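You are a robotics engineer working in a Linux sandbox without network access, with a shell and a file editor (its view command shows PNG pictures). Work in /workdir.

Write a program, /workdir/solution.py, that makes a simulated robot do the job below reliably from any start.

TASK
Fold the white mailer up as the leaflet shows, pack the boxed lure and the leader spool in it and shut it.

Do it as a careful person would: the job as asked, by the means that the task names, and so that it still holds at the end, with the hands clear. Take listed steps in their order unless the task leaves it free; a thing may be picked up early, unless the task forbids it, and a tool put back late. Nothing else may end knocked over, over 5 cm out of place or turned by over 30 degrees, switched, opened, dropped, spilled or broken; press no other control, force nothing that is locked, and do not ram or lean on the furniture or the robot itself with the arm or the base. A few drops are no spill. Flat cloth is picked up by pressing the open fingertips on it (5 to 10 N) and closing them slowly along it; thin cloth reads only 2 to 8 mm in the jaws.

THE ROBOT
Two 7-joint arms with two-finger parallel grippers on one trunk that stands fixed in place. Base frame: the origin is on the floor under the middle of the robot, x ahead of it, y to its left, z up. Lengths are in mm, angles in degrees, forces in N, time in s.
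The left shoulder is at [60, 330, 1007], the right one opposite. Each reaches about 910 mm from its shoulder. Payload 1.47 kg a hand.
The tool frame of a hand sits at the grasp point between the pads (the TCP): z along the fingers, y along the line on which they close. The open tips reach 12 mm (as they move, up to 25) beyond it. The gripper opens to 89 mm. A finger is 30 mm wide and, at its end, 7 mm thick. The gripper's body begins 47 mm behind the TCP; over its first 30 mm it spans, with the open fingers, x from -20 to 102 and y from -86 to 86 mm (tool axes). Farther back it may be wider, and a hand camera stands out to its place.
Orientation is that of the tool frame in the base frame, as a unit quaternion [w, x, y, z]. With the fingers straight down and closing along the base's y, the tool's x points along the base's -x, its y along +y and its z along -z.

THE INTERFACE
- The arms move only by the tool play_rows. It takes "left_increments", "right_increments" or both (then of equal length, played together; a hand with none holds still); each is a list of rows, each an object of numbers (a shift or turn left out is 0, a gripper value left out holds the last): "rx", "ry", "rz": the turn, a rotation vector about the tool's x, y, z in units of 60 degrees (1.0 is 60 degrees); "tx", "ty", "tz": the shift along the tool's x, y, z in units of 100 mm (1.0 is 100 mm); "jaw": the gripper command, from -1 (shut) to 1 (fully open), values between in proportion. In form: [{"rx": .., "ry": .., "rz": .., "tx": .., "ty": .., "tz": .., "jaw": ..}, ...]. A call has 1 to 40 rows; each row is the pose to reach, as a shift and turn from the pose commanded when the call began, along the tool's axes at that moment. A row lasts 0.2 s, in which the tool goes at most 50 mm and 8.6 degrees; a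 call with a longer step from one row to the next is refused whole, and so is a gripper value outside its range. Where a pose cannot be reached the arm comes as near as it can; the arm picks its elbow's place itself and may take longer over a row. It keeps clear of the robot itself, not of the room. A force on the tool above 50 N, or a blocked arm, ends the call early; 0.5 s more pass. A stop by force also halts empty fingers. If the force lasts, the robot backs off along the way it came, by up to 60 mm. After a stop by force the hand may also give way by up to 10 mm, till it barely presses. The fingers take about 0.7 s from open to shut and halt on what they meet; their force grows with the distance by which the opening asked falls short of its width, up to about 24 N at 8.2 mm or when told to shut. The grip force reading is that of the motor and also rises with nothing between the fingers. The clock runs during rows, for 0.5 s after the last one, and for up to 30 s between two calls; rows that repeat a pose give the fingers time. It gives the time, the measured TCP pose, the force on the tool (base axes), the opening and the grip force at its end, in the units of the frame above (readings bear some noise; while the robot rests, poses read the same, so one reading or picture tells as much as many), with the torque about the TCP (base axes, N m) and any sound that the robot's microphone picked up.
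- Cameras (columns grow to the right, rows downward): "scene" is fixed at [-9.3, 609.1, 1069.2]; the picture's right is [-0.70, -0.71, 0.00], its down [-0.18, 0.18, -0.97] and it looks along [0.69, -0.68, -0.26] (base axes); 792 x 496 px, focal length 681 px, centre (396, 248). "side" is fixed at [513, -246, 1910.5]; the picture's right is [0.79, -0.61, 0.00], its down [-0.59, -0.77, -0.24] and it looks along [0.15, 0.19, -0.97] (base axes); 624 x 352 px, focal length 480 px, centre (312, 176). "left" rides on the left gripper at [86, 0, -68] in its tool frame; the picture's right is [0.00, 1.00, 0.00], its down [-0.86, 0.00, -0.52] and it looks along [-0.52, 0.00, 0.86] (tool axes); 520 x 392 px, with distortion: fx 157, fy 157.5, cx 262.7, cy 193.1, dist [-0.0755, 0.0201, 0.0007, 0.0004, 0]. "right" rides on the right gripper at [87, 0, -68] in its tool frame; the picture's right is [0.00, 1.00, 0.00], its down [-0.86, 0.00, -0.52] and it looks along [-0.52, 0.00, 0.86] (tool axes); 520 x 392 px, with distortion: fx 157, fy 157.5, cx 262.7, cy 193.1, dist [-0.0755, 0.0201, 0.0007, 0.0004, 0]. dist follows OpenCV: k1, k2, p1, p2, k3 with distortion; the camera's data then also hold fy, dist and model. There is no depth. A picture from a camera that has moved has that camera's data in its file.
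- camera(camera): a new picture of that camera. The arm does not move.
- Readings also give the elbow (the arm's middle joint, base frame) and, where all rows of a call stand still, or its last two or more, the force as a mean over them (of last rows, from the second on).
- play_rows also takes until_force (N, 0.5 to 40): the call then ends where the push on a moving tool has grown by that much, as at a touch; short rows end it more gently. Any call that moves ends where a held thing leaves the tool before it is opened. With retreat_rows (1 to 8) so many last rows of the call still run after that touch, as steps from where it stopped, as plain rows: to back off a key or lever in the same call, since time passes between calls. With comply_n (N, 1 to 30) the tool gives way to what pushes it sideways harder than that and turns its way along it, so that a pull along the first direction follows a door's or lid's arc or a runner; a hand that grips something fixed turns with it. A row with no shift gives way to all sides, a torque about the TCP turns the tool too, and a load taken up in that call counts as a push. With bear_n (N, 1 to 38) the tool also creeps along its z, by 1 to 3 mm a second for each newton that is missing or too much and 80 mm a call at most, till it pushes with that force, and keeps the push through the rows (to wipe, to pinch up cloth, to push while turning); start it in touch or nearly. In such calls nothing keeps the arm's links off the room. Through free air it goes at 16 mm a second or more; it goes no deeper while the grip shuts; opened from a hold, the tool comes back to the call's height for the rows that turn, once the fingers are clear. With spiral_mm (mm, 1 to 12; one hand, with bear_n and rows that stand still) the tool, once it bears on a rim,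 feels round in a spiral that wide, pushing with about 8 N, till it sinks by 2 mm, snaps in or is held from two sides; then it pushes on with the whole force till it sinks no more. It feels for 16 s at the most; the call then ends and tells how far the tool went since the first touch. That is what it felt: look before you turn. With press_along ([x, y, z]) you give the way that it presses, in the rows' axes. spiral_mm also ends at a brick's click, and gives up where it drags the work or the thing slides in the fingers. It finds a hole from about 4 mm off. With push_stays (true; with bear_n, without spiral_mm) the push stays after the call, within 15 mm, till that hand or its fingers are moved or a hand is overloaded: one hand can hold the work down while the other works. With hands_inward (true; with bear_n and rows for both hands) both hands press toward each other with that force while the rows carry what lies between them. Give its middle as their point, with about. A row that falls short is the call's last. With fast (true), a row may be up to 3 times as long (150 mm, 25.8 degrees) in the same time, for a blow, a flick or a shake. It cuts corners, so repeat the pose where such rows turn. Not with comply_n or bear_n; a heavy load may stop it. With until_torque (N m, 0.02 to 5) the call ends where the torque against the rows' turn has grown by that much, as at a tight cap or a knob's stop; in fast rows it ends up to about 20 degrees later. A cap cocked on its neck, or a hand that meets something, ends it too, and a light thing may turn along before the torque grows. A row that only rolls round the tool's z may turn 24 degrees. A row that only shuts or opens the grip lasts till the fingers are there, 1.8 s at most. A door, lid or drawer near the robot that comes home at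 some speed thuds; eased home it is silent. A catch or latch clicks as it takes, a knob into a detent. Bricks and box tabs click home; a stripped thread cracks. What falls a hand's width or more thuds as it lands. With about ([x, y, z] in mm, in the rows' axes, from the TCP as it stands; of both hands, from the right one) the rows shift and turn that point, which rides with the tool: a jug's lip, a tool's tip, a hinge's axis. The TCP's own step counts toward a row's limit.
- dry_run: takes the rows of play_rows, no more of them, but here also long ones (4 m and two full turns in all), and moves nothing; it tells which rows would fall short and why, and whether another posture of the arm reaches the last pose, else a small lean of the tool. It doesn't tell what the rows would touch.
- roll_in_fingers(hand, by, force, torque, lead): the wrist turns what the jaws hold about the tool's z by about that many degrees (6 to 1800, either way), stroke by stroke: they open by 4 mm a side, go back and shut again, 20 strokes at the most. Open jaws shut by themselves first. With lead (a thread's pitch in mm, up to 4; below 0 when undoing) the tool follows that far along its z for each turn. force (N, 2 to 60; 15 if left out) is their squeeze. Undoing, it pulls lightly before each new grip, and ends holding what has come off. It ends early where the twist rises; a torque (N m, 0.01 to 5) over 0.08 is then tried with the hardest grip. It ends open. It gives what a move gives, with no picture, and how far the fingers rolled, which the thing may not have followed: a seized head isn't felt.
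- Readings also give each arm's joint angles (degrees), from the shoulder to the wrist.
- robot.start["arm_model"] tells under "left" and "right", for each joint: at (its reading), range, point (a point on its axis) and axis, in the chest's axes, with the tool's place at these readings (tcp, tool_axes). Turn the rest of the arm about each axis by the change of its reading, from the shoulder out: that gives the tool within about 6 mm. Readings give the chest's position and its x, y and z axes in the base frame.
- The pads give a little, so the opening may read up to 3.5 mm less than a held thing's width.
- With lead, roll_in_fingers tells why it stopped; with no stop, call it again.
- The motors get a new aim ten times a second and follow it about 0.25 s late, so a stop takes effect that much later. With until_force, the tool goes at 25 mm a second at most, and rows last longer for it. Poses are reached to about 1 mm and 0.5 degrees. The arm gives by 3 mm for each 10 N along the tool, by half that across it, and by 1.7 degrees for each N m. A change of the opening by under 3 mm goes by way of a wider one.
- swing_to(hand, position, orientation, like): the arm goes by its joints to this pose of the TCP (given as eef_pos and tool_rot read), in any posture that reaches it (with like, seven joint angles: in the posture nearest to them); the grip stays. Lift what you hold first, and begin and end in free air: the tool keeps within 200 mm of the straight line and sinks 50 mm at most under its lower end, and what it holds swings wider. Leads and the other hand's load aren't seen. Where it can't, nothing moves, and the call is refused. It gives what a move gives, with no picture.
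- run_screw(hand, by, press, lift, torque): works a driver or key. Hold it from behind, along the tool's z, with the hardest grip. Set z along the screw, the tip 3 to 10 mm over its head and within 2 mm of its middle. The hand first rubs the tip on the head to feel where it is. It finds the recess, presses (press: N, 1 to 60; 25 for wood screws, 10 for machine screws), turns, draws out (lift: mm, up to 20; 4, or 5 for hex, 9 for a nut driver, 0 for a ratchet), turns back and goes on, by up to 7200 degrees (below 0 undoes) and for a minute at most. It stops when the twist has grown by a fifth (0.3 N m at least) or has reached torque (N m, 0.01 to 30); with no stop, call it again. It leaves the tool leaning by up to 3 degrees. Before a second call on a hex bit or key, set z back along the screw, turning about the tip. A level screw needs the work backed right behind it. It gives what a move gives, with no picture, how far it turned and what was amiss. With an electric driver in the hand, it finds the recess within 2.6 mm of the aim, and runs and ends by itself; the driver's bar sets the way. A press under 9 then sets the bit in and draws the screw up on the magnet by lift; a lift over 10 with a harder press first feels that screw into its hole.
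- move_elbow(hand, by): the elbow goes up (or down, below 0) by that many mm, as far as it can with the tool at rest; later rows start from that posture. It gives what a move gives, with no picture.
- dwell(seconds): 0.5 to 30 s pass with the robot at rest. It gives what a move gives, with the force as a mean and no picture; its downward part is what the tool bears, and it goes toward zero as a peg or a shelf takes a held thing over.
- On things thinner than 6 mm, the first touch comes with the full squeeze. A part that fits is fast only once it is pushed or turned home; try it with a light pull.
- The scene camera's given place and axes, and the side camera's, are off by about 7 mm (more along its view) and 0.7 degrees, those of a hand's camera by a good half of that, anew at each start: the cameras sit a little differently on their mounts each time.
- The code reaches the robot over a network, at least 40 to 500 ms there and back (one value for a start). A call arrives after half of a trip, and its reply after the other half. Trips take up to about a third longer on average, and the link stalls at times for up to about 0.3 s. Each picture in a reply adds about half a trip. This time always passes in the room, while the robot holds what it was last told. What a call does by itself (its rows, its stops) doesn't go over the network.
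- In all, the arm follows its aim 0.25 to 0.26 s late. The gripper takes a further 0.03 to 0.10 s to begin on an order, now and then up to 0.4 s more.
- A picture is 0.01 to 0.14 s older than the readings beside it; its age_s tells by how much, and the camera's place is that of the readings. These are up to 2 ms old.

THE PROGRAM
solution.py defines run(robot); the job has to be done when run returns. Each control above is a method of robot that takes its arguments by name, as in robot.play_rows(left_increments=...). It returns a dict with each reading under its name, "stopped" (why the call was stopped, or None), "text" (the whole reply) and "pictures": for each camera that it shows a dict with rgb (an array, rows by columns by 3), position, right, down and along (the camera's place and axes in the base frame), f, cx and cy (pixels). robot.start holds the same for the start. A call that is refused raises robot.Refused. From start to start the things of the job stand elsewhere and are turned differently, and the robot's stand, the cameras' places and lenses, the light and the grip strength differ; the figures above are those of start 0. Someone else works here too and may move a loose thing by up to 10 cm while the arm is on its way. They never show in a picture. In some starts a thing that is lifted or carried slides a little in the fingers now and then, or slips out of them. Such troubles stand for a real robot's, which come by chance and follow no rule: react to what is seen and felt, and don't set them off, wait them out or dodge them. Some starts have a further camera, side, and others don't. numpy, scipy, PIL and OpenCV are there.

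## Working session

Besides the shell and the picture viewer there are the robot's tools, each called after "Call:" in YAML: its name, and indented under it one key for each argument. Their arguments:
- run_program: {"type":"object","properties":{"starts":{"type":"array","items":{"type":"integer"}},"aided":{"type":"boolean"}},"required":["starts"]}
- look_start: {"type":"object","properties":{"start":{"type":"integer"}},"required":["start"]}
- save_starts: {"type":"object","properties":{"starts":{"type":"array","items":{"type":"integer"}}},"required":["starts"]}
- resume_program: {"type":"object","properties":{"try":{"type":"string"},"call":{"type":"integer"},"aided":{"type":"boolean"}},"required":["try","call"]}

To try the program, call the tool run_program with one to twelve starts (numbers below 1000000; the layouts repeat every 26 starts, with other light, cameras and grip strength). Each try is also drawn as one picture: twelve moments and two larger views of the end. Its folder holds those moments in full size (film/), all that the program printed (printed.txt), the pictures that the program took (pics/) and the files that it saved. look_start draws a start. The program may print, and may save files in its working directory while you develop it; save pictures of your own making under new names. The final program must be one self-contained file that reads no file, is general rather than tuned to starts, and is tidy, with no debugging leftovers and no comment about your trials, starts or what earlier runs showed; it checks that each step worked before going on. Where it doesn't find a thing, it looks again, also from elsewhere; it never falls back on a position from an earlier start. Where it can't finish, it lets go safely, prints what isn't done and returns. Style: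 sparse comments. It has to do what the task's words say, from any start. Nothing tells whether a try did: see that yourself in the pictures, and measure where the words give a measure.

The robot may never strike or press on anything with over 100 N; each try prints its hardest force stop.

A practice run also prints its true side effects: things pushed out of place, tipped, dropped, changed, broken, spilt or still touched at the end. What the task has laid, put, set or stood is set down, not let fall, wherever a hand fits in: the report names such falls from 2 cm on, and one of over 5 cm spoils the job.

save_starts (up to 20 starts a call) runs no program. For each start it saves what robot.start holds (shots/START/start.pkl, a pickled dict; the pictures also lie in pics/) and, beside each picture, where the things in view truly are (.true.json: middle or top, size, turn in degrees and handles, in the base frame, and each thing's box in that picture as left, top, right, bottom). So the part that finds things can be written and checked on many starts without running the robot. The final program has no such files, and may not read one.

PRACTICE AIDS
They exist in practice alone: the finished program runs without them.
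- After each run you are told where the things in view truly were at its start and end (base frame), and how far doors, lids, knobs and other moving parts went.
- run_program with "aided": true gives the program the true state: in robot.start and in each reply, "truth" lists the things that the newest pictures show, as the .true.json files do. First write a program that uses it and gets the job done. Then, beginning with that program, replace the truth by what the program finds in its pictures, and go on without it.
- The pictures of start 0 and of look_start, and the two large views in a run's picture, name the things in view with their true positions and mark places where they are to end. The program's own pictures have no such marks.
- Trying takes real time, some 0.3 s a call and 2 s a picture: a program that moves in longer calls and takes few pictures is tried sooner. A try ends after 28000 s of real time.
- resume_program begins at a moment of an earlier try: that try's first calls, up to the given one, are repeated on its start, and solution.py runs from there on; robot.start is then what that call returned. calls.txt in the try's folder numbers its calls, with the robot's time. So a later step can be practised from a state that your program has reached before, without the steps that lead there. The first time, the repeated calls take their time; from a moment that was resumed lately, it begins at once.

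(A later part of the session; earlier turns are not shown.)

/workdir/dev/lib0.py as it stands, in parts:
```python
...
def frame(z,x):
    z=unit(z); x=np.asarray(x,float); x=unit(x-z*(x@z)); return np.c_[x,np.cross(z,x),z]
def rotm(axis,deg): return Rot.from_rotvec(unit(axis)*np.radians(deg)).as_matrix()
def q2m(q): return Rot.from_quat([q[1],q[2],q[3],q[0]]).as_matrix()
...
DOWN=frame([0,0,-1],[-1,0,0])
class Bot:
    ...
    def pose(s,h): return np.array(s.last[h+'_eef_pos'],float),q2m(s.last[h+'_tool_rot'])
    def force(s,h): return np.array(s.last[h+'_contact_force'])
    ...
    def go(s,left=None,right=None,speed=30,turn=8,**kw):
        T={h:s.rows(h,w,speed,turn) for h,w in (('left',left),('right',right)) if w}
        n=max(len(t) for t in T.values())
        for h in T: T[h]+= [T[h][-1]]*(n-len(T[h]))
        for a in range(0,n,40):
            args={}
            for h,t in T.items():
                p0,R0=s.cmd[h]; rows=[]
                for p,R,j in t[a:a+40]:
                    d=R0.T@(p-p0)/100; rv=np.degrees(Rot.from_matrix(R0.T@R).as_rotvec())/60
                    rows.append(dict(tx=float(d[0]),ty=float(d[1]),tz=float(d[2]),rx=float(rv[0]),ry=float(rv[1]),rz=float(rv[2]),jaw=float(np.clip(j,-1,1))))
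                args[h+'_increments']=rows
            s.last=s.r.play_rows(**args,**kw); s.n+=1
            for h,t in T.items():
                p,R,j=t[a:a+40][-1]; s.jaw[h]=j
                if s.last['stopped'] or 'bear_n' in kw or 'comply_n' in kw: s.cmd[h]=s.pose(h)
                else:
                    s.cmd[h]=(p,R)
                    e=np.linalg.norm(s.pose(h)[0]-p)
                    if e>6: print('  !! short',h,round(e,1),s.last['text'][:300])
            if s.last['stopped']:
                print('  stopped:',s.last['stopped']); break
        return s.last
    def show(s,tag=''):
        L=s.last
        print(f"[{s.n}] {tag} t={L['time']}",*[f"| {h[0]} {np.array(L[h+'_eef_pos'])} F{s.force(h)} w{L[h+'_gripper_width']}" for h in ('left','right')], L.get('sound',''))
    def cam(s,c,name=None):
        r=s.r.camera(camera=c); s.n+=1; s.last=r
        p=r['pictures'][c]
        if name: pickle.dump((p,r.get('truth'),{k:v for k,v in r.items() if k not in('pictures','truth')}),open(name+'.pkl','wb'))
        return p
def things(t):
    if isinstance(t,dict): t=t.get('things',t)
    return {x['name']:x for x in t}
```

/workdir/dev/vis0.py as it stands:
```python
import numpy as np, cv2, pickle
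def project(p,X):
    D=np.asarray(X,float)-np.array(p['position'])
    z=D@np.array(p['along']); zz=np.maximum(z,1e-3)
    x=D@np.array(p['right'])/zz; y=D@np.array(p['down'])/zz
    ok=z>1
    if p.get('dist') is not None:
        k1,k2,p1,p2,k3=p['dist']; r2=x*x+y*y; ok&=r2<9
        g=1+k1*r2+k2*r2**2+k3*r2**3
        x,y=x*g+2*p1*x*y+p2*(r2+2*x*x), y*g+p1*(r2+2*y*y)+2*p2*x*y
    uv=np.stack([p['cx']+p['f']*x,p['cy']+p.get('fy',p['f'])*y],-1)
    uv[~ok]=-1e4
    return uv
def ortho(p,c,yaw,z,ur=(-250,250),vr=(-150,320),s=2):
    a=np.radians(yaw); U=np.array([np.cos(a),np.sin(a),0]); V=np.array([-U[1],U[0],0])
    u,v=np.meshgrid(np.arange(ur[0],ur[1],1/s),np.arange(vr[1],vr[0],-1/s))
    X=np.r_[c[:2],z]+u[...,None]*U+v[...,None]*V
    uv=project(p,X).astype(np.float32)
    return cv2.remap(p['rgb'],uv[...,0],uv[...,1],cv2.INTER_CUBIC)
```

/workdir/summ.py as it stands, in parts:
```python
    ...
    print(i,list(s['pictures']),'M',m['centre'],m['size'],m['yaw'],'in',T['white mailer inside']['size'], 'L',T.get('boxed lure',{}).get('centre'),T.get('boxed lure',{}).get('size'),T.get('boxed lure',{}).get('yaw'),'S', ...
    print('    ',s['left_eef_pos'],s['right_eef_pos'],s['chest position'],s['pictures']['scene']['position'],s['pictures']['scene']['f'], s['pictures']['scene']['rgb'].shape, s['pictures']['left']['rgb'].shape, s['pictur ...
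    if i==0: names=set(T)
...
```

View /tmp/a.png

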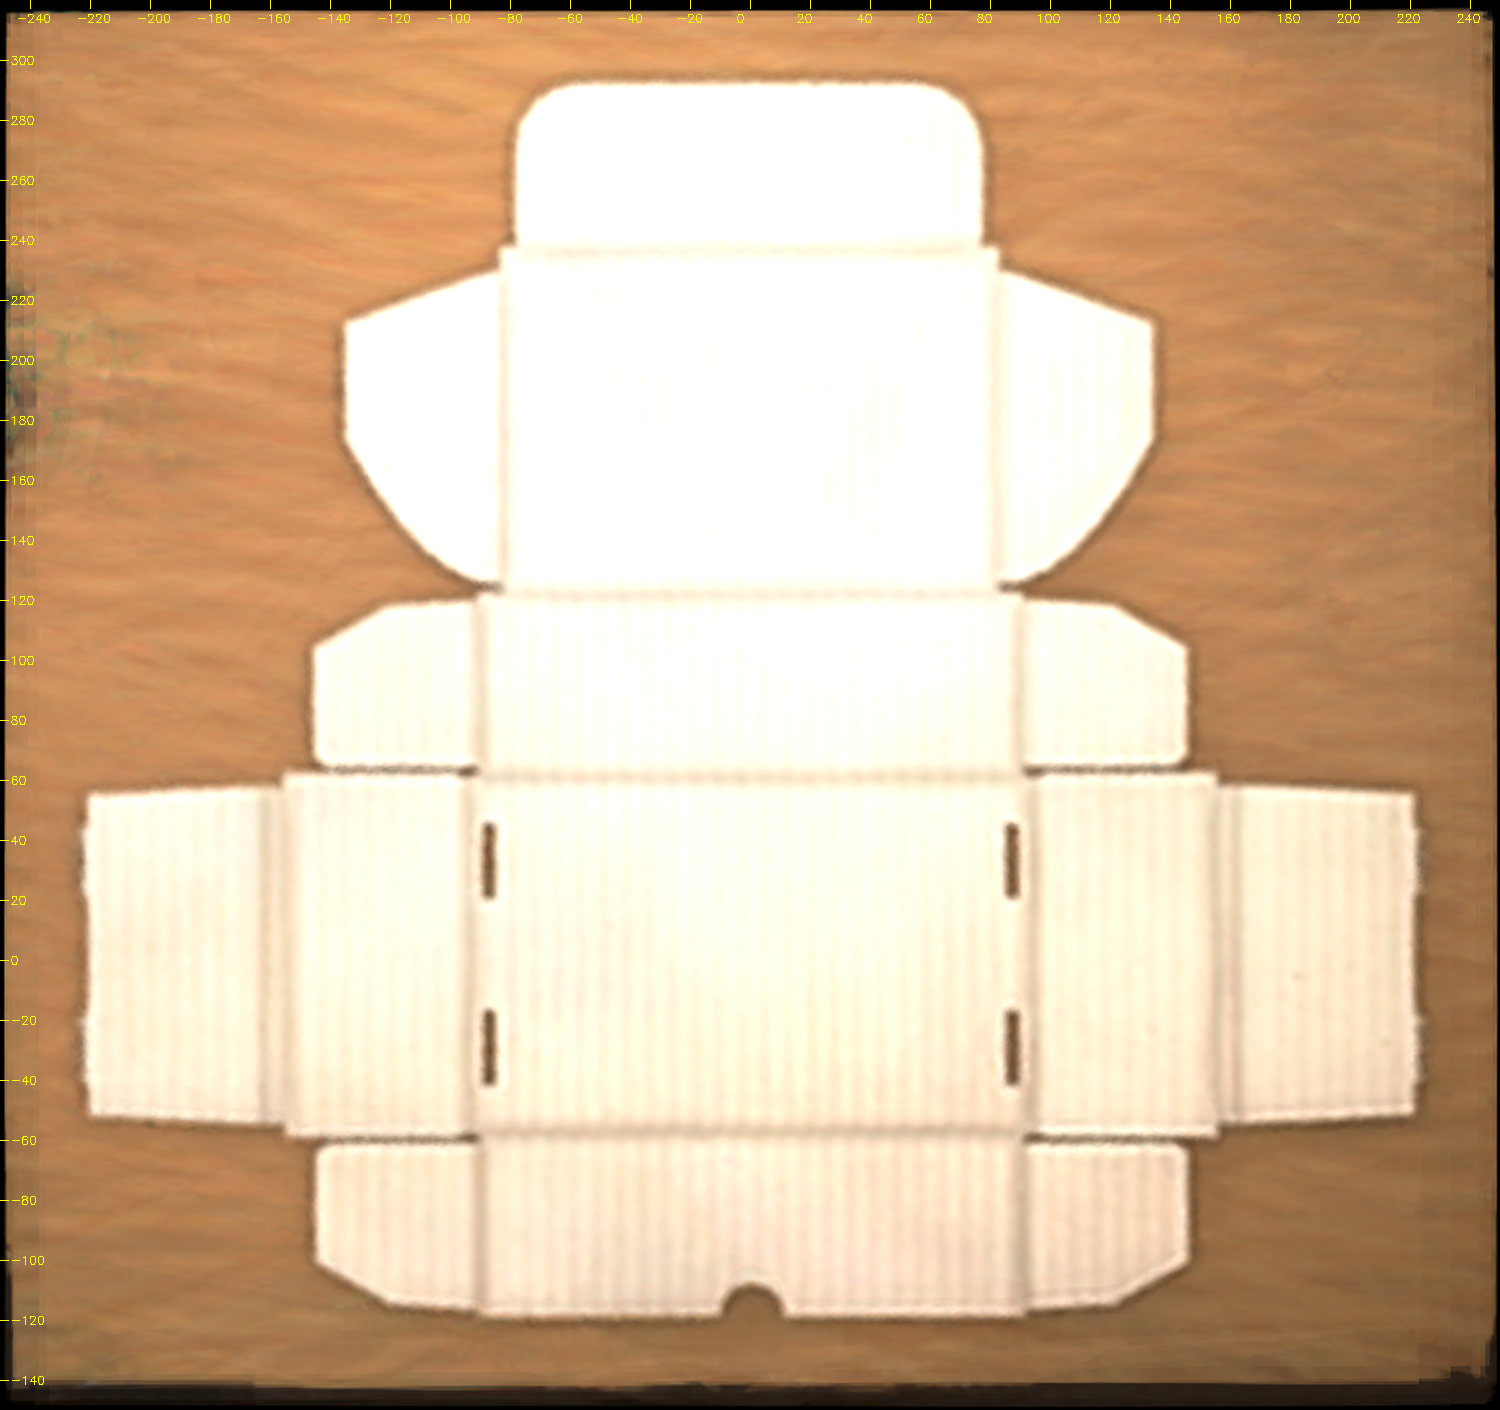

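View /tmp/b.png

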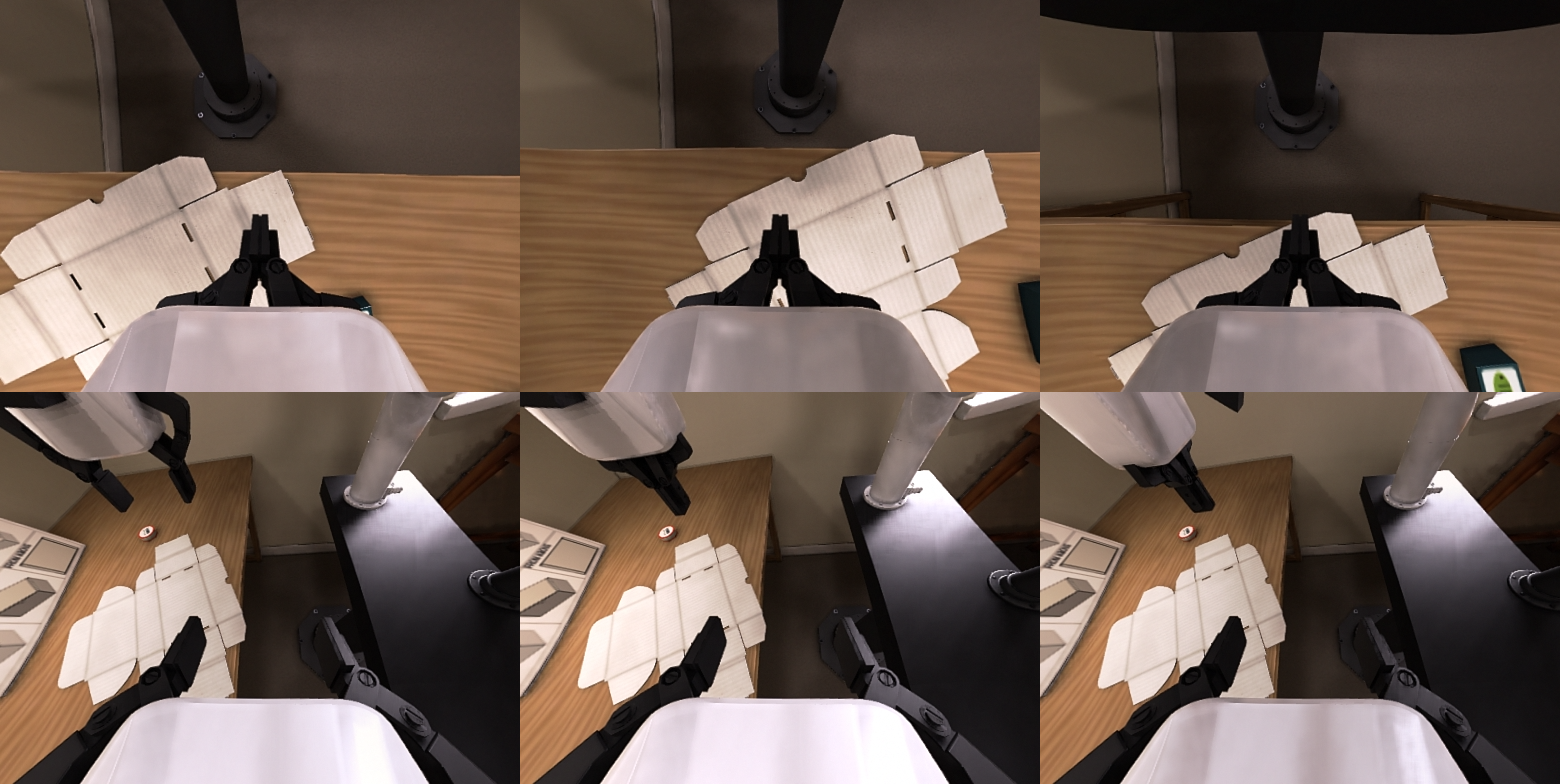

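```bash
cd /workdir/dev; python3 - <<'E'
s=open('lib0.py').read()
s=s.replace("""                if s.last['stopped'] or 'bear_n' in kw""","""                bad=[k+': '+str(v) for k,v in s.last.items() if k.startswith(h+' hand')]
                if bad: print('  !!',bad)
                if bad or s.last['stopped'] or 'bear_n' in kw""")
s=s.replace("print('  !! short',h,round(e,1),s.last['text'][:300])","print('  !! off',h,round(e,1))")
s+='''
def extra(L):
    std=('eef_pos','tool_rot','contact_force','ft_torque','gripper_width','gripper_force','joint angles','elbow')
    return [l for l in L['text'].split('\\n') if not (l.split(':')[0].split('_',1)[-1] in std or l.startswith(('time','chest')) or 'joints allow' in l)]
'''
open('lib0.py','w').write(s)
E
cat > e2.py <<'E'
def run(robot):
    b=Bot(robot)
    sc=robot.start['pictures']['scene']; al=np.array(sc['along']); ri=np.array(sc['right']); dn=np.array(sc['down'])
    p=np.array(sc['position'])+al*480+dn*100
    print(p)
    b.go(left=[(p,frame(dn,-al),89)]); b.show(); b.cam('scene','a0')
    b.go(left=[(None,None,40),(None,)]);b.cam('scene','a1')
    b.go(left=[(None,None,0),(None,)]);b.cam('scene','a2')
    b.go(left=[(p,frame(dn,ri),0)]); b.show(); b.cam('scene','a3')
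    for w in (0,10,20,40,60,75,89):
        b.go(left=[([500,350,790],DOWN,w),([500,350,772],DOWN,w),(None,)])
        b.go(left=[([500,350,740],DOWN,w)],speed=2,until_force=3)
        b.show(f'w{w}'); print(extra(b.last))
        b.r.dwell(seconds=.5)
        b.go(left=[(None,),(None,)]); b.show('again')
E
cat lib0.py e2.py > ../solution.py
```

```text
(no output)
```

Call:
run_program:
  starts: [0]
  aided: true

```text
start 0: the program ran to its end; ended at 54 s after 36 calls; force stops 0; side effects: none; picture: runs/004_start0/film.png
truly, at the start (base frame, mm): white mailer middle [568.0, 0.0, 741.0], turned -65.0 degrees; boxed lure middle [649.0, 284.0, 749.0], turned 15.0 degrees; white mailer inside top [572.0, 2.0, 743.0], turned -65.0 degrees; leader spool middle [753.0, -236.0, 748.0], turned 122.0 degrees; white mailer left inner wall middle [488.0, 174.0, 741.0], turned to 0.0 degrees (shut 90.0, open 0.0); white mailer left wall top middle [502.0, 143.0, 741.0], turned to 0.0 degrees (shut 90.0, open 0.0); white mailer left outer wall middle [516.0, 113.0, 741.0], turned to -0.0 degrees (shut 90.0, open 0.0); white mailer left front ear middle [439.0, 69.0, 741.0], turned to -0.0 degrees (shut 90.0, open 0.0); white mailer left back ear middle [599.0, 142.0, 741.0], turned to 0.0 degrees (shut 90.0, open 0.0); white mailer front wall middle [487.0, -37.0, 741.0], turned to 0.0 degrees (shut 90.0, open 0.0); white mailer left lid wing middle [686.0, 170.0, 741.0], turned to 0.0 degrees (shut 90.0, open 0.0); white mailer back wall middle [649.0, 38.0, 741.0], turned to -0.0 degrees (shut 90.0, open 0.0)
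truly, at the end (base frame, mm): white mailer middle [568.0, 0.0, 741.0], turned -65.0 degrees; boxed lure middle [649.0, 284.0, 749.0], turned 15.0 degrees; white mailer inside top [572.0, 2.0, 743.0], turned -65.0 degrees; leader spool middle [753.0, -236.0, 748.0], turned 122.0 degrees; white mailer left inner wall middle [488.0, 174.0, 741.0], turned to 0.0 degrees (shut 90.0, open 0.0); white mailer left wall top middle [502.0, 143.0, 741.0], turned to 0.0 degrees (shut 90.0, open 0.0); white mailer left back ear middle [599.0, 142.0, 741.0], turned to 0.0 degrees (shut 90.0, open 0.0); white mailer left outer wall middle [516.0, 113.0, 741.0], turned to -0.0 degrees (shut 90.0, open 0.0); white mailer left lid wing middle [686.0, 170.0, 741.0], turned to 0.0 degrees (shut 90.0, open 0.0); white mailer left front ear middle [439.0, 69.0, 741.0], turned to -0.0 degrees (shut 90.0, open 0.0); white mailer back wall middle [649.0, 38.0, 741.0], turned to -0.0 degrees (shut 90.0, open 0.0); white mailer lid middle [729.0, 74.0, 741.0], turned to -0.0 degrees (shut 90.0, open 0.0); white mailer front wall middle [487.0, -37.0, 741.0], turned to 0.0 degrees (shut 90.0, open 0.0); white mailer tuck flap middle [806.0, 110.0, 741.0], turned to -0.0 degrees (shut 90.0, open 0.0); teal t-shirt middle [819.0, 605.0, 751.0]
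truly, parts that move: white mailer left inner wall turns from 90 (shut) to 0 (open) degrees: 0 at the start, 0 to 0 on the way, 0 at the end; white mailer left wall top turns from 90 (shut) to 0 (open) degrees: 0 at the start, 0 to 0 on the way, 0 at the end; white mailer left outer wall turns from 90 (shut) to 0 (open) degrees: -0 at the start, -0 to -0 on the way, -0 at the end; white mailer left front ear turns from 90 (shut) to 0 (open) degrees: -0 at the start, -0 to -0 on the way, -0 at the end; white mailer left back ear turns from 90 (shut) to 0 (open) degrees: 0 at the start, 0 to 0 on the way, 0 at the end; white mailer front wall turns from 90 (shut) to 0 (open) degrees: 0 at the start, 0 to 0 on the way, 0 at the end; white mailer left lid wing turns from 90 (shut) to 0 (open) degrees: 0 at the start, 0 to 0 on the way, 0 at the end; white mailer back wall turns from 90 (shut) to 0 (open) degrees: -0 at the start, -0 to -0 on the way, -0 at the end
much as was asked; the commanded pose now lies on the row's line, as far along as the tool got"]
[17] again t=29.3 | l [499.5 350.5 765.3] F[ 0.6 -0.5  0.7] w20.0 | r [ 357.5 -598.2 1075.7] F[ 0.2 -0.1  0. ] w88.8 
  stopped: stopped in row 6 (left hand): the force on the tool changed by as much as was asked; the commanded pose now lies on the row's line, as far along as the tool got
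[19] w40 t=32.5 | l [500.7 349.8 764.3] F[-0.2  0.6  1.2] w40.2 | r [ 357.5 -598.2 1075.7] F[ 0.  -0.5  0.7] w88.8 
["stopped in row 6 (left hand): the force on the tool changed by as much as was asked; the commanded pose now lies on the row's line, as far along as the tool got"]
[20] again t=34.8 | l [500.6 349.8 764.3] F[ 0.8 -0.2  0.3] w40.2 | r [ 357.5 -598.1 1075.7] F[ 0.6 -0.6 -0.5] w88.8 
  stopped: stopped in row 7 (left hand): the force on the tool changed by as much as was asked; the commanded pose now lies on the row's line, as far along as the tool got
[22] w60 t=38.4 | l [498.9 349.6 761. ] F[-0.6  0.1 -0.3] w59.8 | r [ 357.5 -598.2 1075.7] F[ 0.   0.6 -0.4] w88.8 
["stopped in row 7 (left hand): the force on the tool changed by as much as was asked; the commanded pose now lies on the row's line, as far along as the tool got"]
[23] again t=40.7 | l [499.  349.6 761. ] F[ 0.5 -0.8  1.3] w59.8 | r [ 357.5 -598.2 1075.7] F[0.5 1.3 0.3] w88.8 
  stopped: stopped in row 10 (left hand): the force on the tool changed by as much as was asked; the commanded pose now lies on the row's line, as far along as the tool got
[25] w75 t=44.7 | l [501.3 350.  757.3] F[-0.1  0.1  0.7] w75.0 | r [ 357.5 -598.2 1075.7] F[-0.3 -0.1  0.5] w88.8 
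["stopped in row 10 (left hand): the force on the tool changed by as much as was asked; the commanded pose now lies on the row's line, as far along as the tool got"]
[26] again t=47.0 | l [501.3 350.1 757.3] F[-0.4  0.   1.1] w74.6 | r [ 357.5 -598.2 1075.7] F[ 0.1 -0.4  0.1] w88.8 
  stopped: stopped in row 12 (left hand): the force on the tool changed by as much as was asked; the commanded pose now lies on the row's line, as far along as the tool got
[28] w89 t=51.6 | l [499.  350.6 752.5] F[ 0.2 -1.1 -0.9] w88.8 | r [ 357.5 -598.2 1075.7] F[-0.6 -0.2  0.3] w88.8 
["stopped in row 12 (left hand): the force on the tool changed by as much as was asked; the commanded pose now lies on the row's line, as far along as the tool got"]
[29] again t=54.0 | l [499.2 350.6 752.6] F[ 0.2  0.4 -0.1] w88.8 | r [ 357.5 -598.2 1075.7] F[-0.3  0.   0.4] w88.8
```

```bash
cd /workdir; grep '^\[[0-9]' runs/004_start0/printed.txt | cut -c1-90; python3 - <<'E'
import sys; sys.path.insert(0,'/workdir/dev')
from vis0 import *
from lib0 import *
from PIL import Image
W=[]
for n in ['a0','a1','a2','a3']:
    p,_,r=pickle.load(open(f'/workdir/runs/004_start0/{n}.pkl','rb'))
    R=q2m(r['left_tool_rot']); t=np.array(r['left_eef_pos'])
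    s=2.6
    a,b=np.meshgrid(np.arange(-130,130,1/s),np.arange(-210,40,1/s))
    ax=R[:,1] if n!='a3' else R[:,0]
    X=t+a[...,None]*ax+b[...,None]*R[:,2]
    uv=project(p,X).astype(np.float32)
    im=cv2.remap(p['rgb'],uv[...,0],uv[...,1],cv2.INTER_CUBIC)
    im=(255*(im/255.)**.55).astype(np.uint8)
    for u in range(-120,130,20):
        x=int((u+130)*s); cv2.line(im,(x,0),(x,8),(255,255,0)); cv2.putText(im,str(u),(x-14,22),0,.4,(255,255,0))
    for v in range(-200,40,20):
        y=int((v+210)*s); cv2.line(im,(0,y),(8,y),(255,255,0)); cv2.putText(im,str(v),(10,y+4),0,.4,(255,255,0))
    W.append(im)
Image.fromarray(np.vstack([np.hstack(W[:2]),np.hstack(W[2:])])).save('/tmp/a.png')
E
```

```text
[301.2 301.  847.7]
[1]  t=2.6 | l [300.6 300.7 847.6] F[-0.8 -0.3  0.4] w88.6 | r [ 357.5 -598.2 1075.7] F[ 0
[7]  t=10.9 | l [301.  301.2 847.8] F[-1.   0.   0.1] w0.2 | r [ 357.5 -598.1 1075.8] F[-0
[10] w0 t=15.8 | l [499.5 349.8 764.5] F[ 0.2  0.2 -0.5] w0.2 | r [ 357.5 -598.2 1075.7] F
[11] again t=18.2 | l [499.4 349.8 764.5] F[ 0.2 -0.1  0.1] w0.2 | r [ 357.5 -598.2 1075.7
[13] w10 t=21.4 | l [500.8 350.2 765.2] F[-0.2 -0.2  0.6] w10.1 | r [ 357.5 -598.2 1075.8]
[14] again t=23.7 | l [500.8 350.2 765.2] F[0.1 0.  0.1] w10.1 | r [ 357.5 -598.2 1075.7] 
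[16] w20 t=26.9 | l [499.6 350.5 765.3] F[ 0.5 -0.7  0.1] w20.0 | r [ 357.5 -598.2 1075.7]
[17] again t=29.3 | l [499.5 350.5 765.3] F[ 0.6 -0.5  0.7] w20.0 | r [ 357.5 -598.2 1075.
[19] w40 t=32.5 | l [500.7 349.8 764.3] F[-0.2  0.6  1.2] w40.2 | r [ 357.5 -598.2 1075.7]
[20] again t=34.8 | l [500.6 349.8 764.3] F[ 0.8 -0.2  0.3] w40.2 | r [ 357.5 -598.1 1075.
[22] w60 t=38.4 | l [498.9 349.6 761. ] F[-0.6  0.1 -0.3] w59.8 | r [ 357.5 -598.2 1075.7]
[23] again t=40.7 | l [499.  349.6 761. ] F[ 0.5 -0.8  1.3] w59.8 | r [ 357.5 -598.2 1075.
[25] w75 t=44.7 | l [501.3 350.  757.3] F[-0.1  0.1  0.7] w75.0 | r [ 357.5 -598.2 1075.7]
[26] again t=47.0 | l [501.3 350.1 757.3] F[-0.4  0.   1.1] w74.6 | r [ 357.5 -598.2 1075.
[28] w89 t=51.6 | l [499.  350.6 752.5] F[ 0.2 -1.1 -0.9] w88.8 | r [ 357.5 -598.2 1075.7]
[29] again t=54.0 | l [499.2 350.6 752.6] F[ 0.2  0.4 -0.1] w88.8 | r [ 357.5 -598.2 1075.Traceback (most recent call last):
  File "<stdin>", line 8, in <module>
KeyError: 'left_tool_rot'
```

View /tmp/a.png

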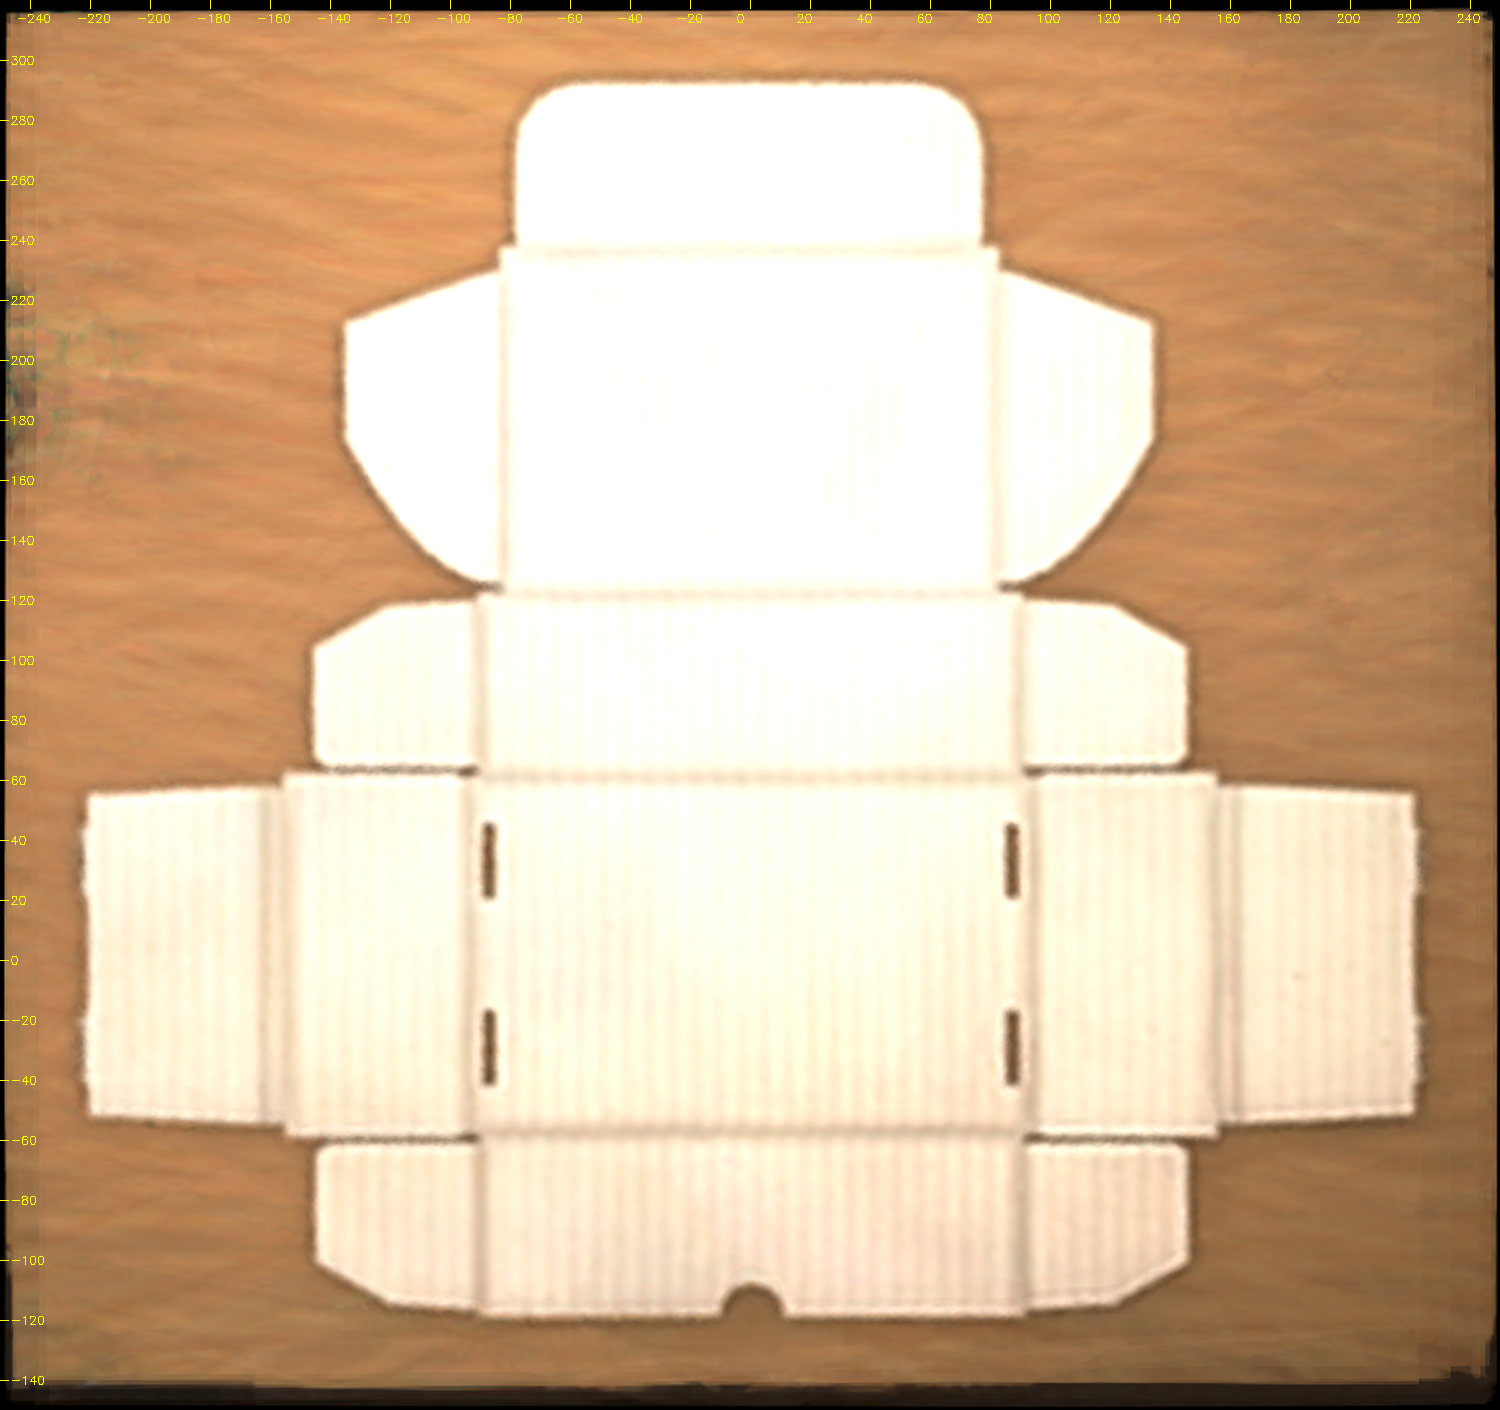

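```bash
cd /workdir; sed -i 's/r=s.r.camera(camera=c); s.n+=1; s.last=r/r=s.r.camera(camera=c); s.n+=1; s.truth=r.get("truth")/; s/{k:v for k,v in r.items() if k not in(.pictures.,.truth.)}/{k:v for k,v in s.last.items() if k not in("pictures","truth")}/' dev/lib0.py; python3 - <<'E'
import sys; sys.path.insert(0,'/workdir/dev')
from vis0 import *
from lib0 import *
from PIL import Image
W=[]
for n in ['a0','a1','a2','a3']:
    p,_,r=pickle.load(open(f'/workdir/runs/004_start0/{n}.pkl','rb'))
    if n=='a0': print(r)
    R=frame(p['down'],-p['along']) if n!='a3' else frame(p['down'],p['right']); t=np.array([300.8,301,847.7])
    s=2.6
    a,b=np.meshgrid(np.arange(-130,130,1/s),np.arange(-210,40,1/s))
    ax=R[:,1] if n!='a3' else R[:,0]
    X=t+a[...,None]*ax+b[...,None]*R[:,2]
    uv=project(p,X).astype(np.float32)
    im=cv2.remap(p['rgb'],uv[...,0],uv[...,1],cv2.INTER_CUBIC)
    im=(255*(im/255.)**.55).astype(np.uint8)
    for u in range(-120,130,20):
        x=int((u+130)*s); cv2.line(im,(x,0),(x,8),(255,255,0)); cv2.putText(im,str(u),(x-14,22),0,.4,(255,255,0))
    for v in range(-200,40,20):
        y=int((v+210)*s); cv2.line(im,(0,y),(8,y),(255,255,0)); cv2.putText(im,str(v),(10,y+4),0,.4,(255,255,0))
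    W.append(im)
Image.fromarray(np.vstack([np.hstack(W[:2]),np.hstack(W[2:])])).save('/tmp/a.png')
E
```

```text
{'stopped': None, 'text': 'taken', 'taken': ''}
```

View /tmp/a.png

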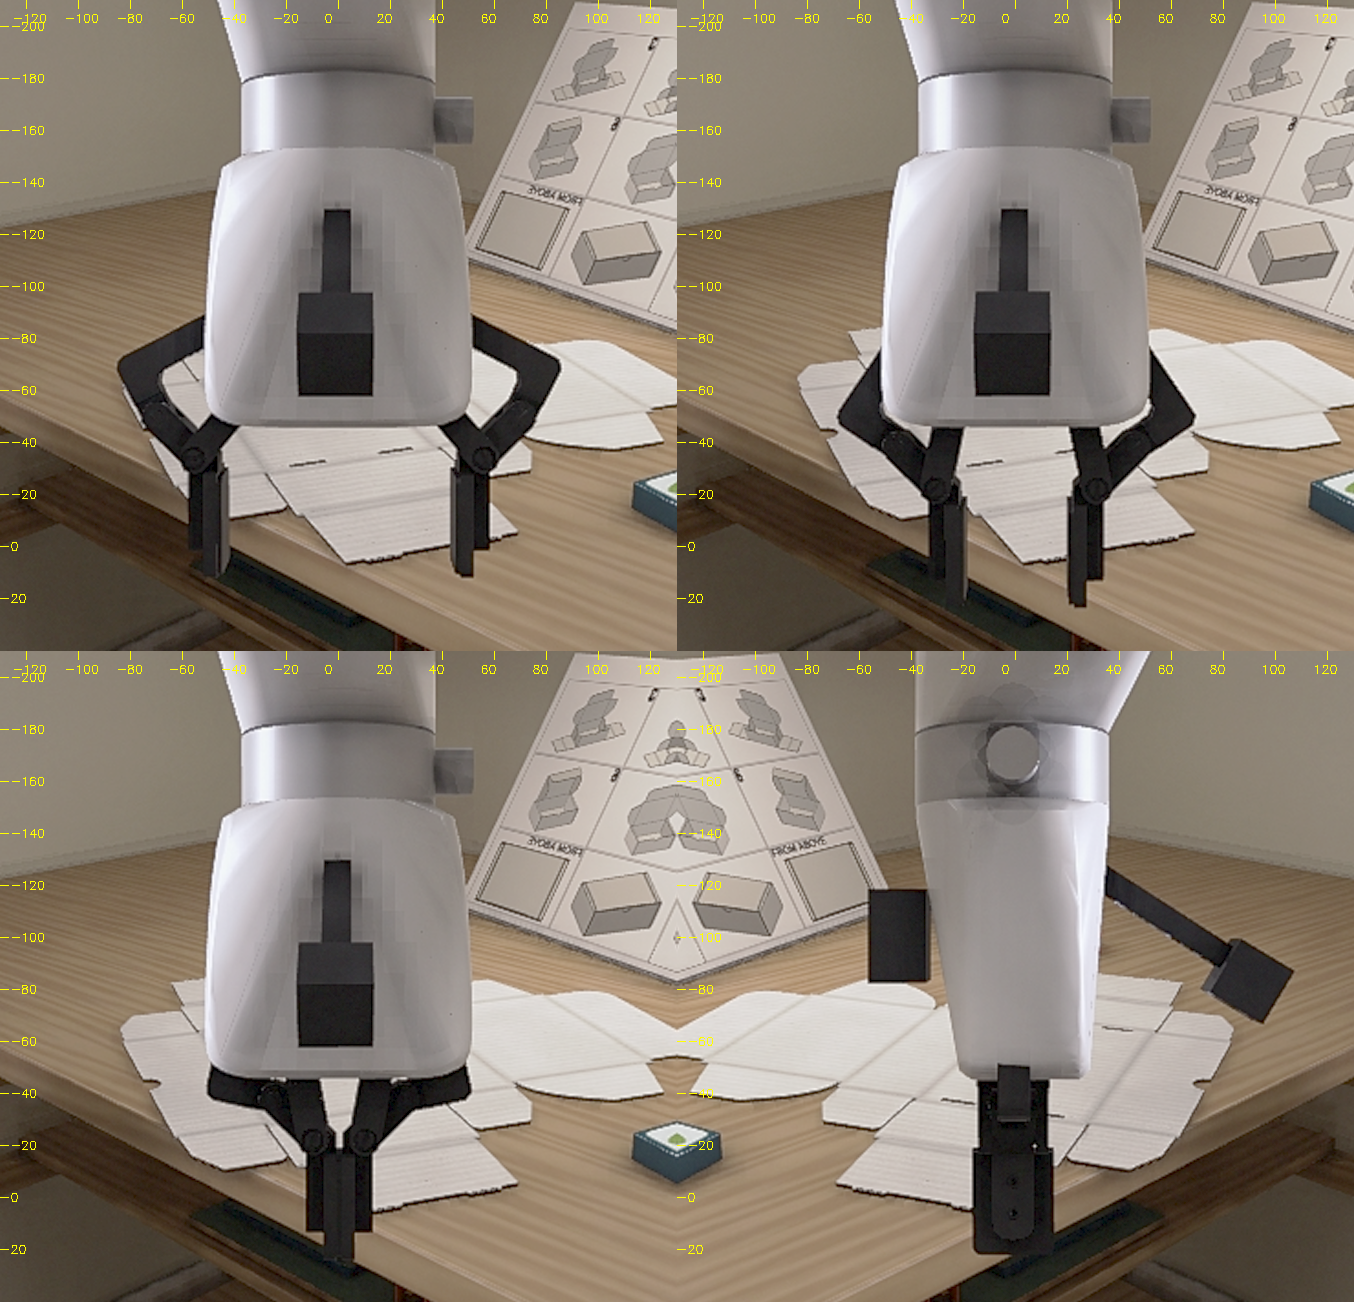

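```bash
cd /workdir/dev; cat >> lib0.py <<'E'
TIPW=[0,10,20,40,60,75,89]; TIPZ=[24.6,25.2,25.3,24.3,21.0,17.3,12.5]
def tipz(w): return float(np.interp(w,TIPW,TIPZ))
def sd(a): return np.sin(np.radians(a))
def cd(a): return np.cos(np.radians(a))
SHORT={'front wall':'F','back wall':'B','lid':'lid','tuck flap':'tuck'}
for sdn in ('left','right'):
    for k,v in {'front ear':'fe','back ear':'be','outer wall':'ow','wall top':'wt','inner wall':'iw','lid wing':'wing'}.items(): SHORT[sdn+' '+k]=sdn[0]+v
def angles(t):
    if not t: return ''
    T=things(t); o=[]
    for k,v in SHORT.items():
        if 'white mailer '+k in T: o.append(f"{v}={T['white mailer '+k]['now']:.0f}")
    m=T.get('white mailer')
    if m: o.append(f"M{m['centre']} {m['yaw']} t{m['tilt']}")
    return ' '.join(o)
class Fr:
    def __init__(s,c,yaw):
        s.o=np.r_[c[:2],740.]; s.R=rotm([0,0,1],yaw); s.yaw=yaw
    def p(s,*a): return s.o+s.R@np.ravel(a)
    def tool(s,pt,z,x,w=0,off=(0,0,0)):
        R=s.R@frame(z,x)
        return (s.p(pt)-R@(np.array(off)+[0,0,tipz(w)]),R,w)
def truthframe(t):
    m=things(t)['white mailer']; return Fr(np.array(m['centre']),m['yaw'])
def rep(b,tag=''):
    L=b.last
    print(f"[{b.n}] {tag}",*[f"{h[0]}F{b.force(h)}" for h in ('left','right')],angles(L.get('truth')),*[e[:60] for e in extra(L)])
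E
cat > e3.py <<'E'
def run(robot):
    b=Bot(robot); F=truthframe(robot.start['truth'])
    zr=[-sd(30),0,-cd(30)]
    H=lambda z:F.tool([55,25,z],zr,[0,-1,0],0,(0,6.5,0))
    def Lp(v,z,t): return F.tool([-45,v,z],[0,sd(t),-cd(t)],[0,-1,0],0,(-15,0,0))
    b.go(right=[H(120),H(25)],left=[Lp(-130,120,0),Lp(-130,15,0)])
    b.go(right=[H(-5)],speed=2,until_force=3)
    b.go(right=[(None,)]*4,bear_n=15,push_stays=True); rep(b,'hold')
    b.cam('left'); rep(b)
    b.go(left=[Lp(-126,0.7,0),(None,)],speed=5); rep(b,'down'); b.show()
    b.go(left=[Lp(-114,0.7,0)],speed=1,until_force=4); rep(b,'edge'); b.show()
    p,R=b.pose('left'); v0=(F.R.T@(p-F.o))[1]+15; print('edge v',v0)
    for th in (0,4,8,12,20,30,45,60,75,90):
        r=-59-v0-0.7
        b.go(left=[Lp(-59-r*cd(th),0.7+(r-th*.15)*sd(th),0),(None,),(None,)],speed=2); rep(b,f'th{th}')
    b.cam('scene')
    for th in (90,110,130):
        if th>90:
            b.go(left=[Lp(-59-1.5*sd(t)-45*cd(t),1.4-1.5*cd(t)+45*sd(t),0) for t in range(90,th+1,5)]+[(None,),(None,)],speed=5); rep(b,f'th{th}')
        b.go(left=[Lp(-61,45,0),Lp(-130,35,0)],speed=10); rep(b,'rel')
        b.go(left=[(None,)]*20); rep(b,'wait')
    b.cam('scene')
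E
cat lib0.py e3.py > ../solution.py
```

```text
(no output)
```

Call:
run_program:
  starts: [23]
  aided: true

```text
start 23: the program ran to its end; ended at 65 s after 26 calls; force stops 0; side effects: mailer is still touched; picture: runs/005_start23/film.png
truly, at the start (base frame, mm): white mailer middle [572.0, 48.0, 741.0], turned -94.0 degrees; boxed lure middle [781.0, 262.0, 749.0], turned 99.0 degrees; white mailer inside top [576.0, 47.0, 743.0], turned -94.0 degrees; leader spool middle [652.0, -338.0, 748.0], turned 86.0 degrees; white mailer right inner wall middle [557.0, -143.0, 741.0], turned to 0.0 degrees (shut 90.0, open 0.0); white mailer right wall top middle [559.0, -110.0, 741.0], turned to 0.0 degrees (shut 90.0, open 0.0); white mailer right outer wall middle [562.0, -76.0, 741.0], turned to -0.0 degrees (shut 90.0, open 0.0); white mailer right back ear middle [651.0, -75.0, 741.0], turned to 0.0 degrees (shut 90.0, open 0.0); white mailer right front ear middle [475.0, -61.0, 741.0], turned to -0.0 degrees (shut 90.0, open 0.0); white mailer right lid wing middle [741.0, -70.0, 741.0], turned to 0.0 degrees (shut 90.0, open 0.0); white mailer back wall middle [661.0, 41.0, 741.0], turned to -0.0 degrees (shut 90.0, open 0.0); white mailer front wall middle [483.0, 55.0, 741.0], turned to 0.0 degrees (shut 90.0, open 0.0); white mailer lid middle [749.0, 34.0, 741.0], turned to -0.0 degrees (shut 90.0, open 0.0)
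truly, at the end (base frame, mm): white mailer middle [576.0, 54.0, 741.0], turned -95.0 degrees; boxed lure middle [781.0, 262.0, 749.0], turned 99.0 degrees; white mailer inside top [579.0, 53.0, 743.0], turned -95.0 degrees; leader spool middle [652.0, -338.0, 748.0], turned 86.0 degrees; white mailer right outer wall middle [565.0, -70.0, 742.0], turned to 0.0 degrees (shut 90.0, open 0.0); white mailer right back ear middle [654.0, -70.0, 742.0], turned to 0.0 degrees (shut 90.0, open 0.0); white mailer front wall middle [487.0, 61.0, 742.0], turned to 0.2 degrees (shut 90.0, open 0.0); white mailer right wall top middle [562.0, -104.0, 742.0], turned to -0.0 degrees (shut 90.0, open 0.0); white mailer back wall middle [665.0, 46.0, 741.0], turned to 0.0 degrees (shut 90.0, open 0.0); white mailer left front ear middle [497.0, 177.0, 742.0], turned to -0.0 degrees (shut 90.0, open 0.0); white mailer right inner wall middle [559.0, -137.0, 742.0], turned to -0.0 degrees (shut 90.0, open 0.0); white mailer right front ear middle [478.0, -55.0, 742.0], turned to 0.0 degrees (shut 90.0, open 0.0); white mailer right lid wing middle [745.0, -66.0, 742.0], turned to 0.0 degrees (shut 90.0, open 0.0); white mailer lid middle [752.0, 39.0, 742.0], turned to -0.0 degrees (shut 90.0, open 0.0); white mailer left outer wall middle [586.0, 177.0, 742.0], turned to -0.0 degrees (shut 90.0, open 0.0); white mailer left back ear middle [673.0, 162.0, 742.0], turned to 0.0 degrees (shut 90.0, open 0.0)
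truly, parts that move: white mailer right inner wall turns from 90 (shut) to 0 (open) degrees: 0 at the start, 0 to 0 on the way, -0 at the end; white mailer right wall top turns from 90 (shut) to 0 (open) degrees: 0 at the start, 0 to 0 on the way, -0 at the end; white mailer right outer wall turns from 90 (shut) to 0 (open) degrees: -0 at the start, -0 to -0 on the way, 0 at the end; white mailer right back ear turns from 90 (shut) to 0 (open) degrees: 0 at the start, 0 to 0 on the way, 0 at the end; white mailer right front ear turns from 90 (shut) to 0 (open) degrees: -0 at the start, -0 to -0 on the way, 0 at the end; white mailer right lid wing turns from 90 (shut) to 0 (open) degrees: 0 at the start, 0 to 0 on the way, 0 at the end; white mailer back wall turns from 90 (shut) to 0 (open) degrees: -0 at the start, -0 to -0 on the way, 0 at the end; white mailer front wall turns from 90 (shut) to 0 (open) degrees: 0 at the start, 0 to 0.2 on the way, 0.2 at the end
.0] -95.0 t0 left_mean force: [0.14, 0.1, -0.05] right_mean force: [-0.82, -3.87, 14.72] right_still pressing with: 15
[15] th75 lF[-0.4 -0.3  0.7] rF[-1.6 -3.8 14.5] F=0 B=0 lid=-0 lfe=-0 low=-0 lwt=-0 rfe=0 rbe=0 row=0 rwt=-0 riw=-0 rwing=0 M[575.0, 53.0, 741.0] -95.0 t0 left_mean force: [0.12, -0.05, 0.0] right_mean force: [-0.81, -3.51, 14.56] right_still pressing with: 15
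[16] th90 lF[-0.9  0.5  0.1] rF[-1.  -3.2 14.1] F=0 B=0 lid=-0 lfe=-0 low=-0 lwt=-0 rfe=0 rbe=0 row=0 rwt=-0 riw=-0 rwing=0 M[575.0, 53.0, 741.0] -95.0 t0 left_mean force: [0.07, 0.07, -0.02] right_mean force: [-0.96, -3.82, 14.63] right_still pressing with: 15
[18] rel lF[ 0.4 -0.6  0.3] rF[-0.5 -4.3 15.2] F=0 B=0 lid=-0 lfe=-0 lbe=0 low=-0 rfe=0 rbe=0 row=0 rwt=-0 riw=-0 rwing=0 M[575.0, 53.0, 741.0] -95.0 t0 right_still pressing with: 15
[19] wait lF[-0.3 -0.3 -0.7] rF[-0.7 -3.9 15.1] F=0 B=0 lid=-0 lfe=-0 lbe=0 low=-0 rfe=0 rbe=0 row=0 rwt=-0 riw=-0 rwing=0 M[575.0, 53.0, 741.0] -95.0 t0 left_mean force: [0.02, -0.09, -0.1] right_mean force: [-0.75, -4.0, 14.75] right_still pressing with: 15
[20] th110 lF[-0.8 -0.6 -0.5] rF[ 0.1 -3.5 14.5] F=0 B=0 lid=-0 lfe=-0 low=-0 lwt=-0 rfe=0 rbe=0 row=0 rwt=-0 riw=-0 rwing=0 M[575.0, 53.0, 741.0] -95.0 t0 left_mean force: [0.24, 0.15, 0.0] right_mean force: [-0.31, -4.13, 14.52] right_still pressing with: 15
[21] rel lF[-0.3  0.8  0.4] rF[-0.4 -4.  14.3] F=0 B=0 lid=-0 lfe=-0 lbe=0 low=-0 rfe=0 rbe=0 row=0 rwt=-0 riw=-0 rwing=0 M[575.0, 53.0, 741.0] -95.0 t0 right_still pressing with: 15
[22] wait lF[ 0.9  0.1 -0.3] rF[ 0.  -2.7 14.5] F=0 B=0 lid=-0 lfe=-0 lbe=0 low=-0 rfe=0 rbe=0 row=0 rwt=-0 riw=-0 rwing=0 M[575.0, 53.0, 741.0] -95.0 t0 left_mean force: [0.12, -0.06, -0.09] right_mean force: [-0.33, -3.55, 14.46] right_still pressing with: 15
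[23] th130 lF[-0.5  0.  -1.1] rF[-0.3 -3.5 14.6] F=0 B=0 lid=-0 lfe=-0 low=-0 lwt=-0 rfe=0 rbe=0 row=0 rwt=-0 riw=-0 rwing=0 M[575.0, 53.0, 741.0] -95.0 t0 left_mean force: [-0.03, -0.08, 0.12] right_mean force: [-0.22, -2.93, 14.34] right_still pressing with: 15
[24] rel lF[-0.6  0.9  0.6] rF[-2.3 -4.7 15.6] F=0 B=0 lid=-0 lfe=-0 lbe=0 low=-0 rfe=0 rbe=0 row=0 rwt=-0 riw=-0 rwing=0 M[575.0, 53.0, 741.0] -95.0 t0 right_still pressing with: 15
[25] wait lF[-1.1  0.3  0. ] rF[-0.7 -4.3 14.4] F=0 B=0 lid=-0 lfe=-0 lbe=0 low=-0 rfe=0 rbe=0 row=0 rwt=-0 riw=-0 rwing=0 M[576.0, 54.0, 741.0] -95.0 t0 left_mean force: [-0.09, 0.03, -0.08] right_mean force: [-0.63, -4.04, 14.84] right_still pressing with: 15
```

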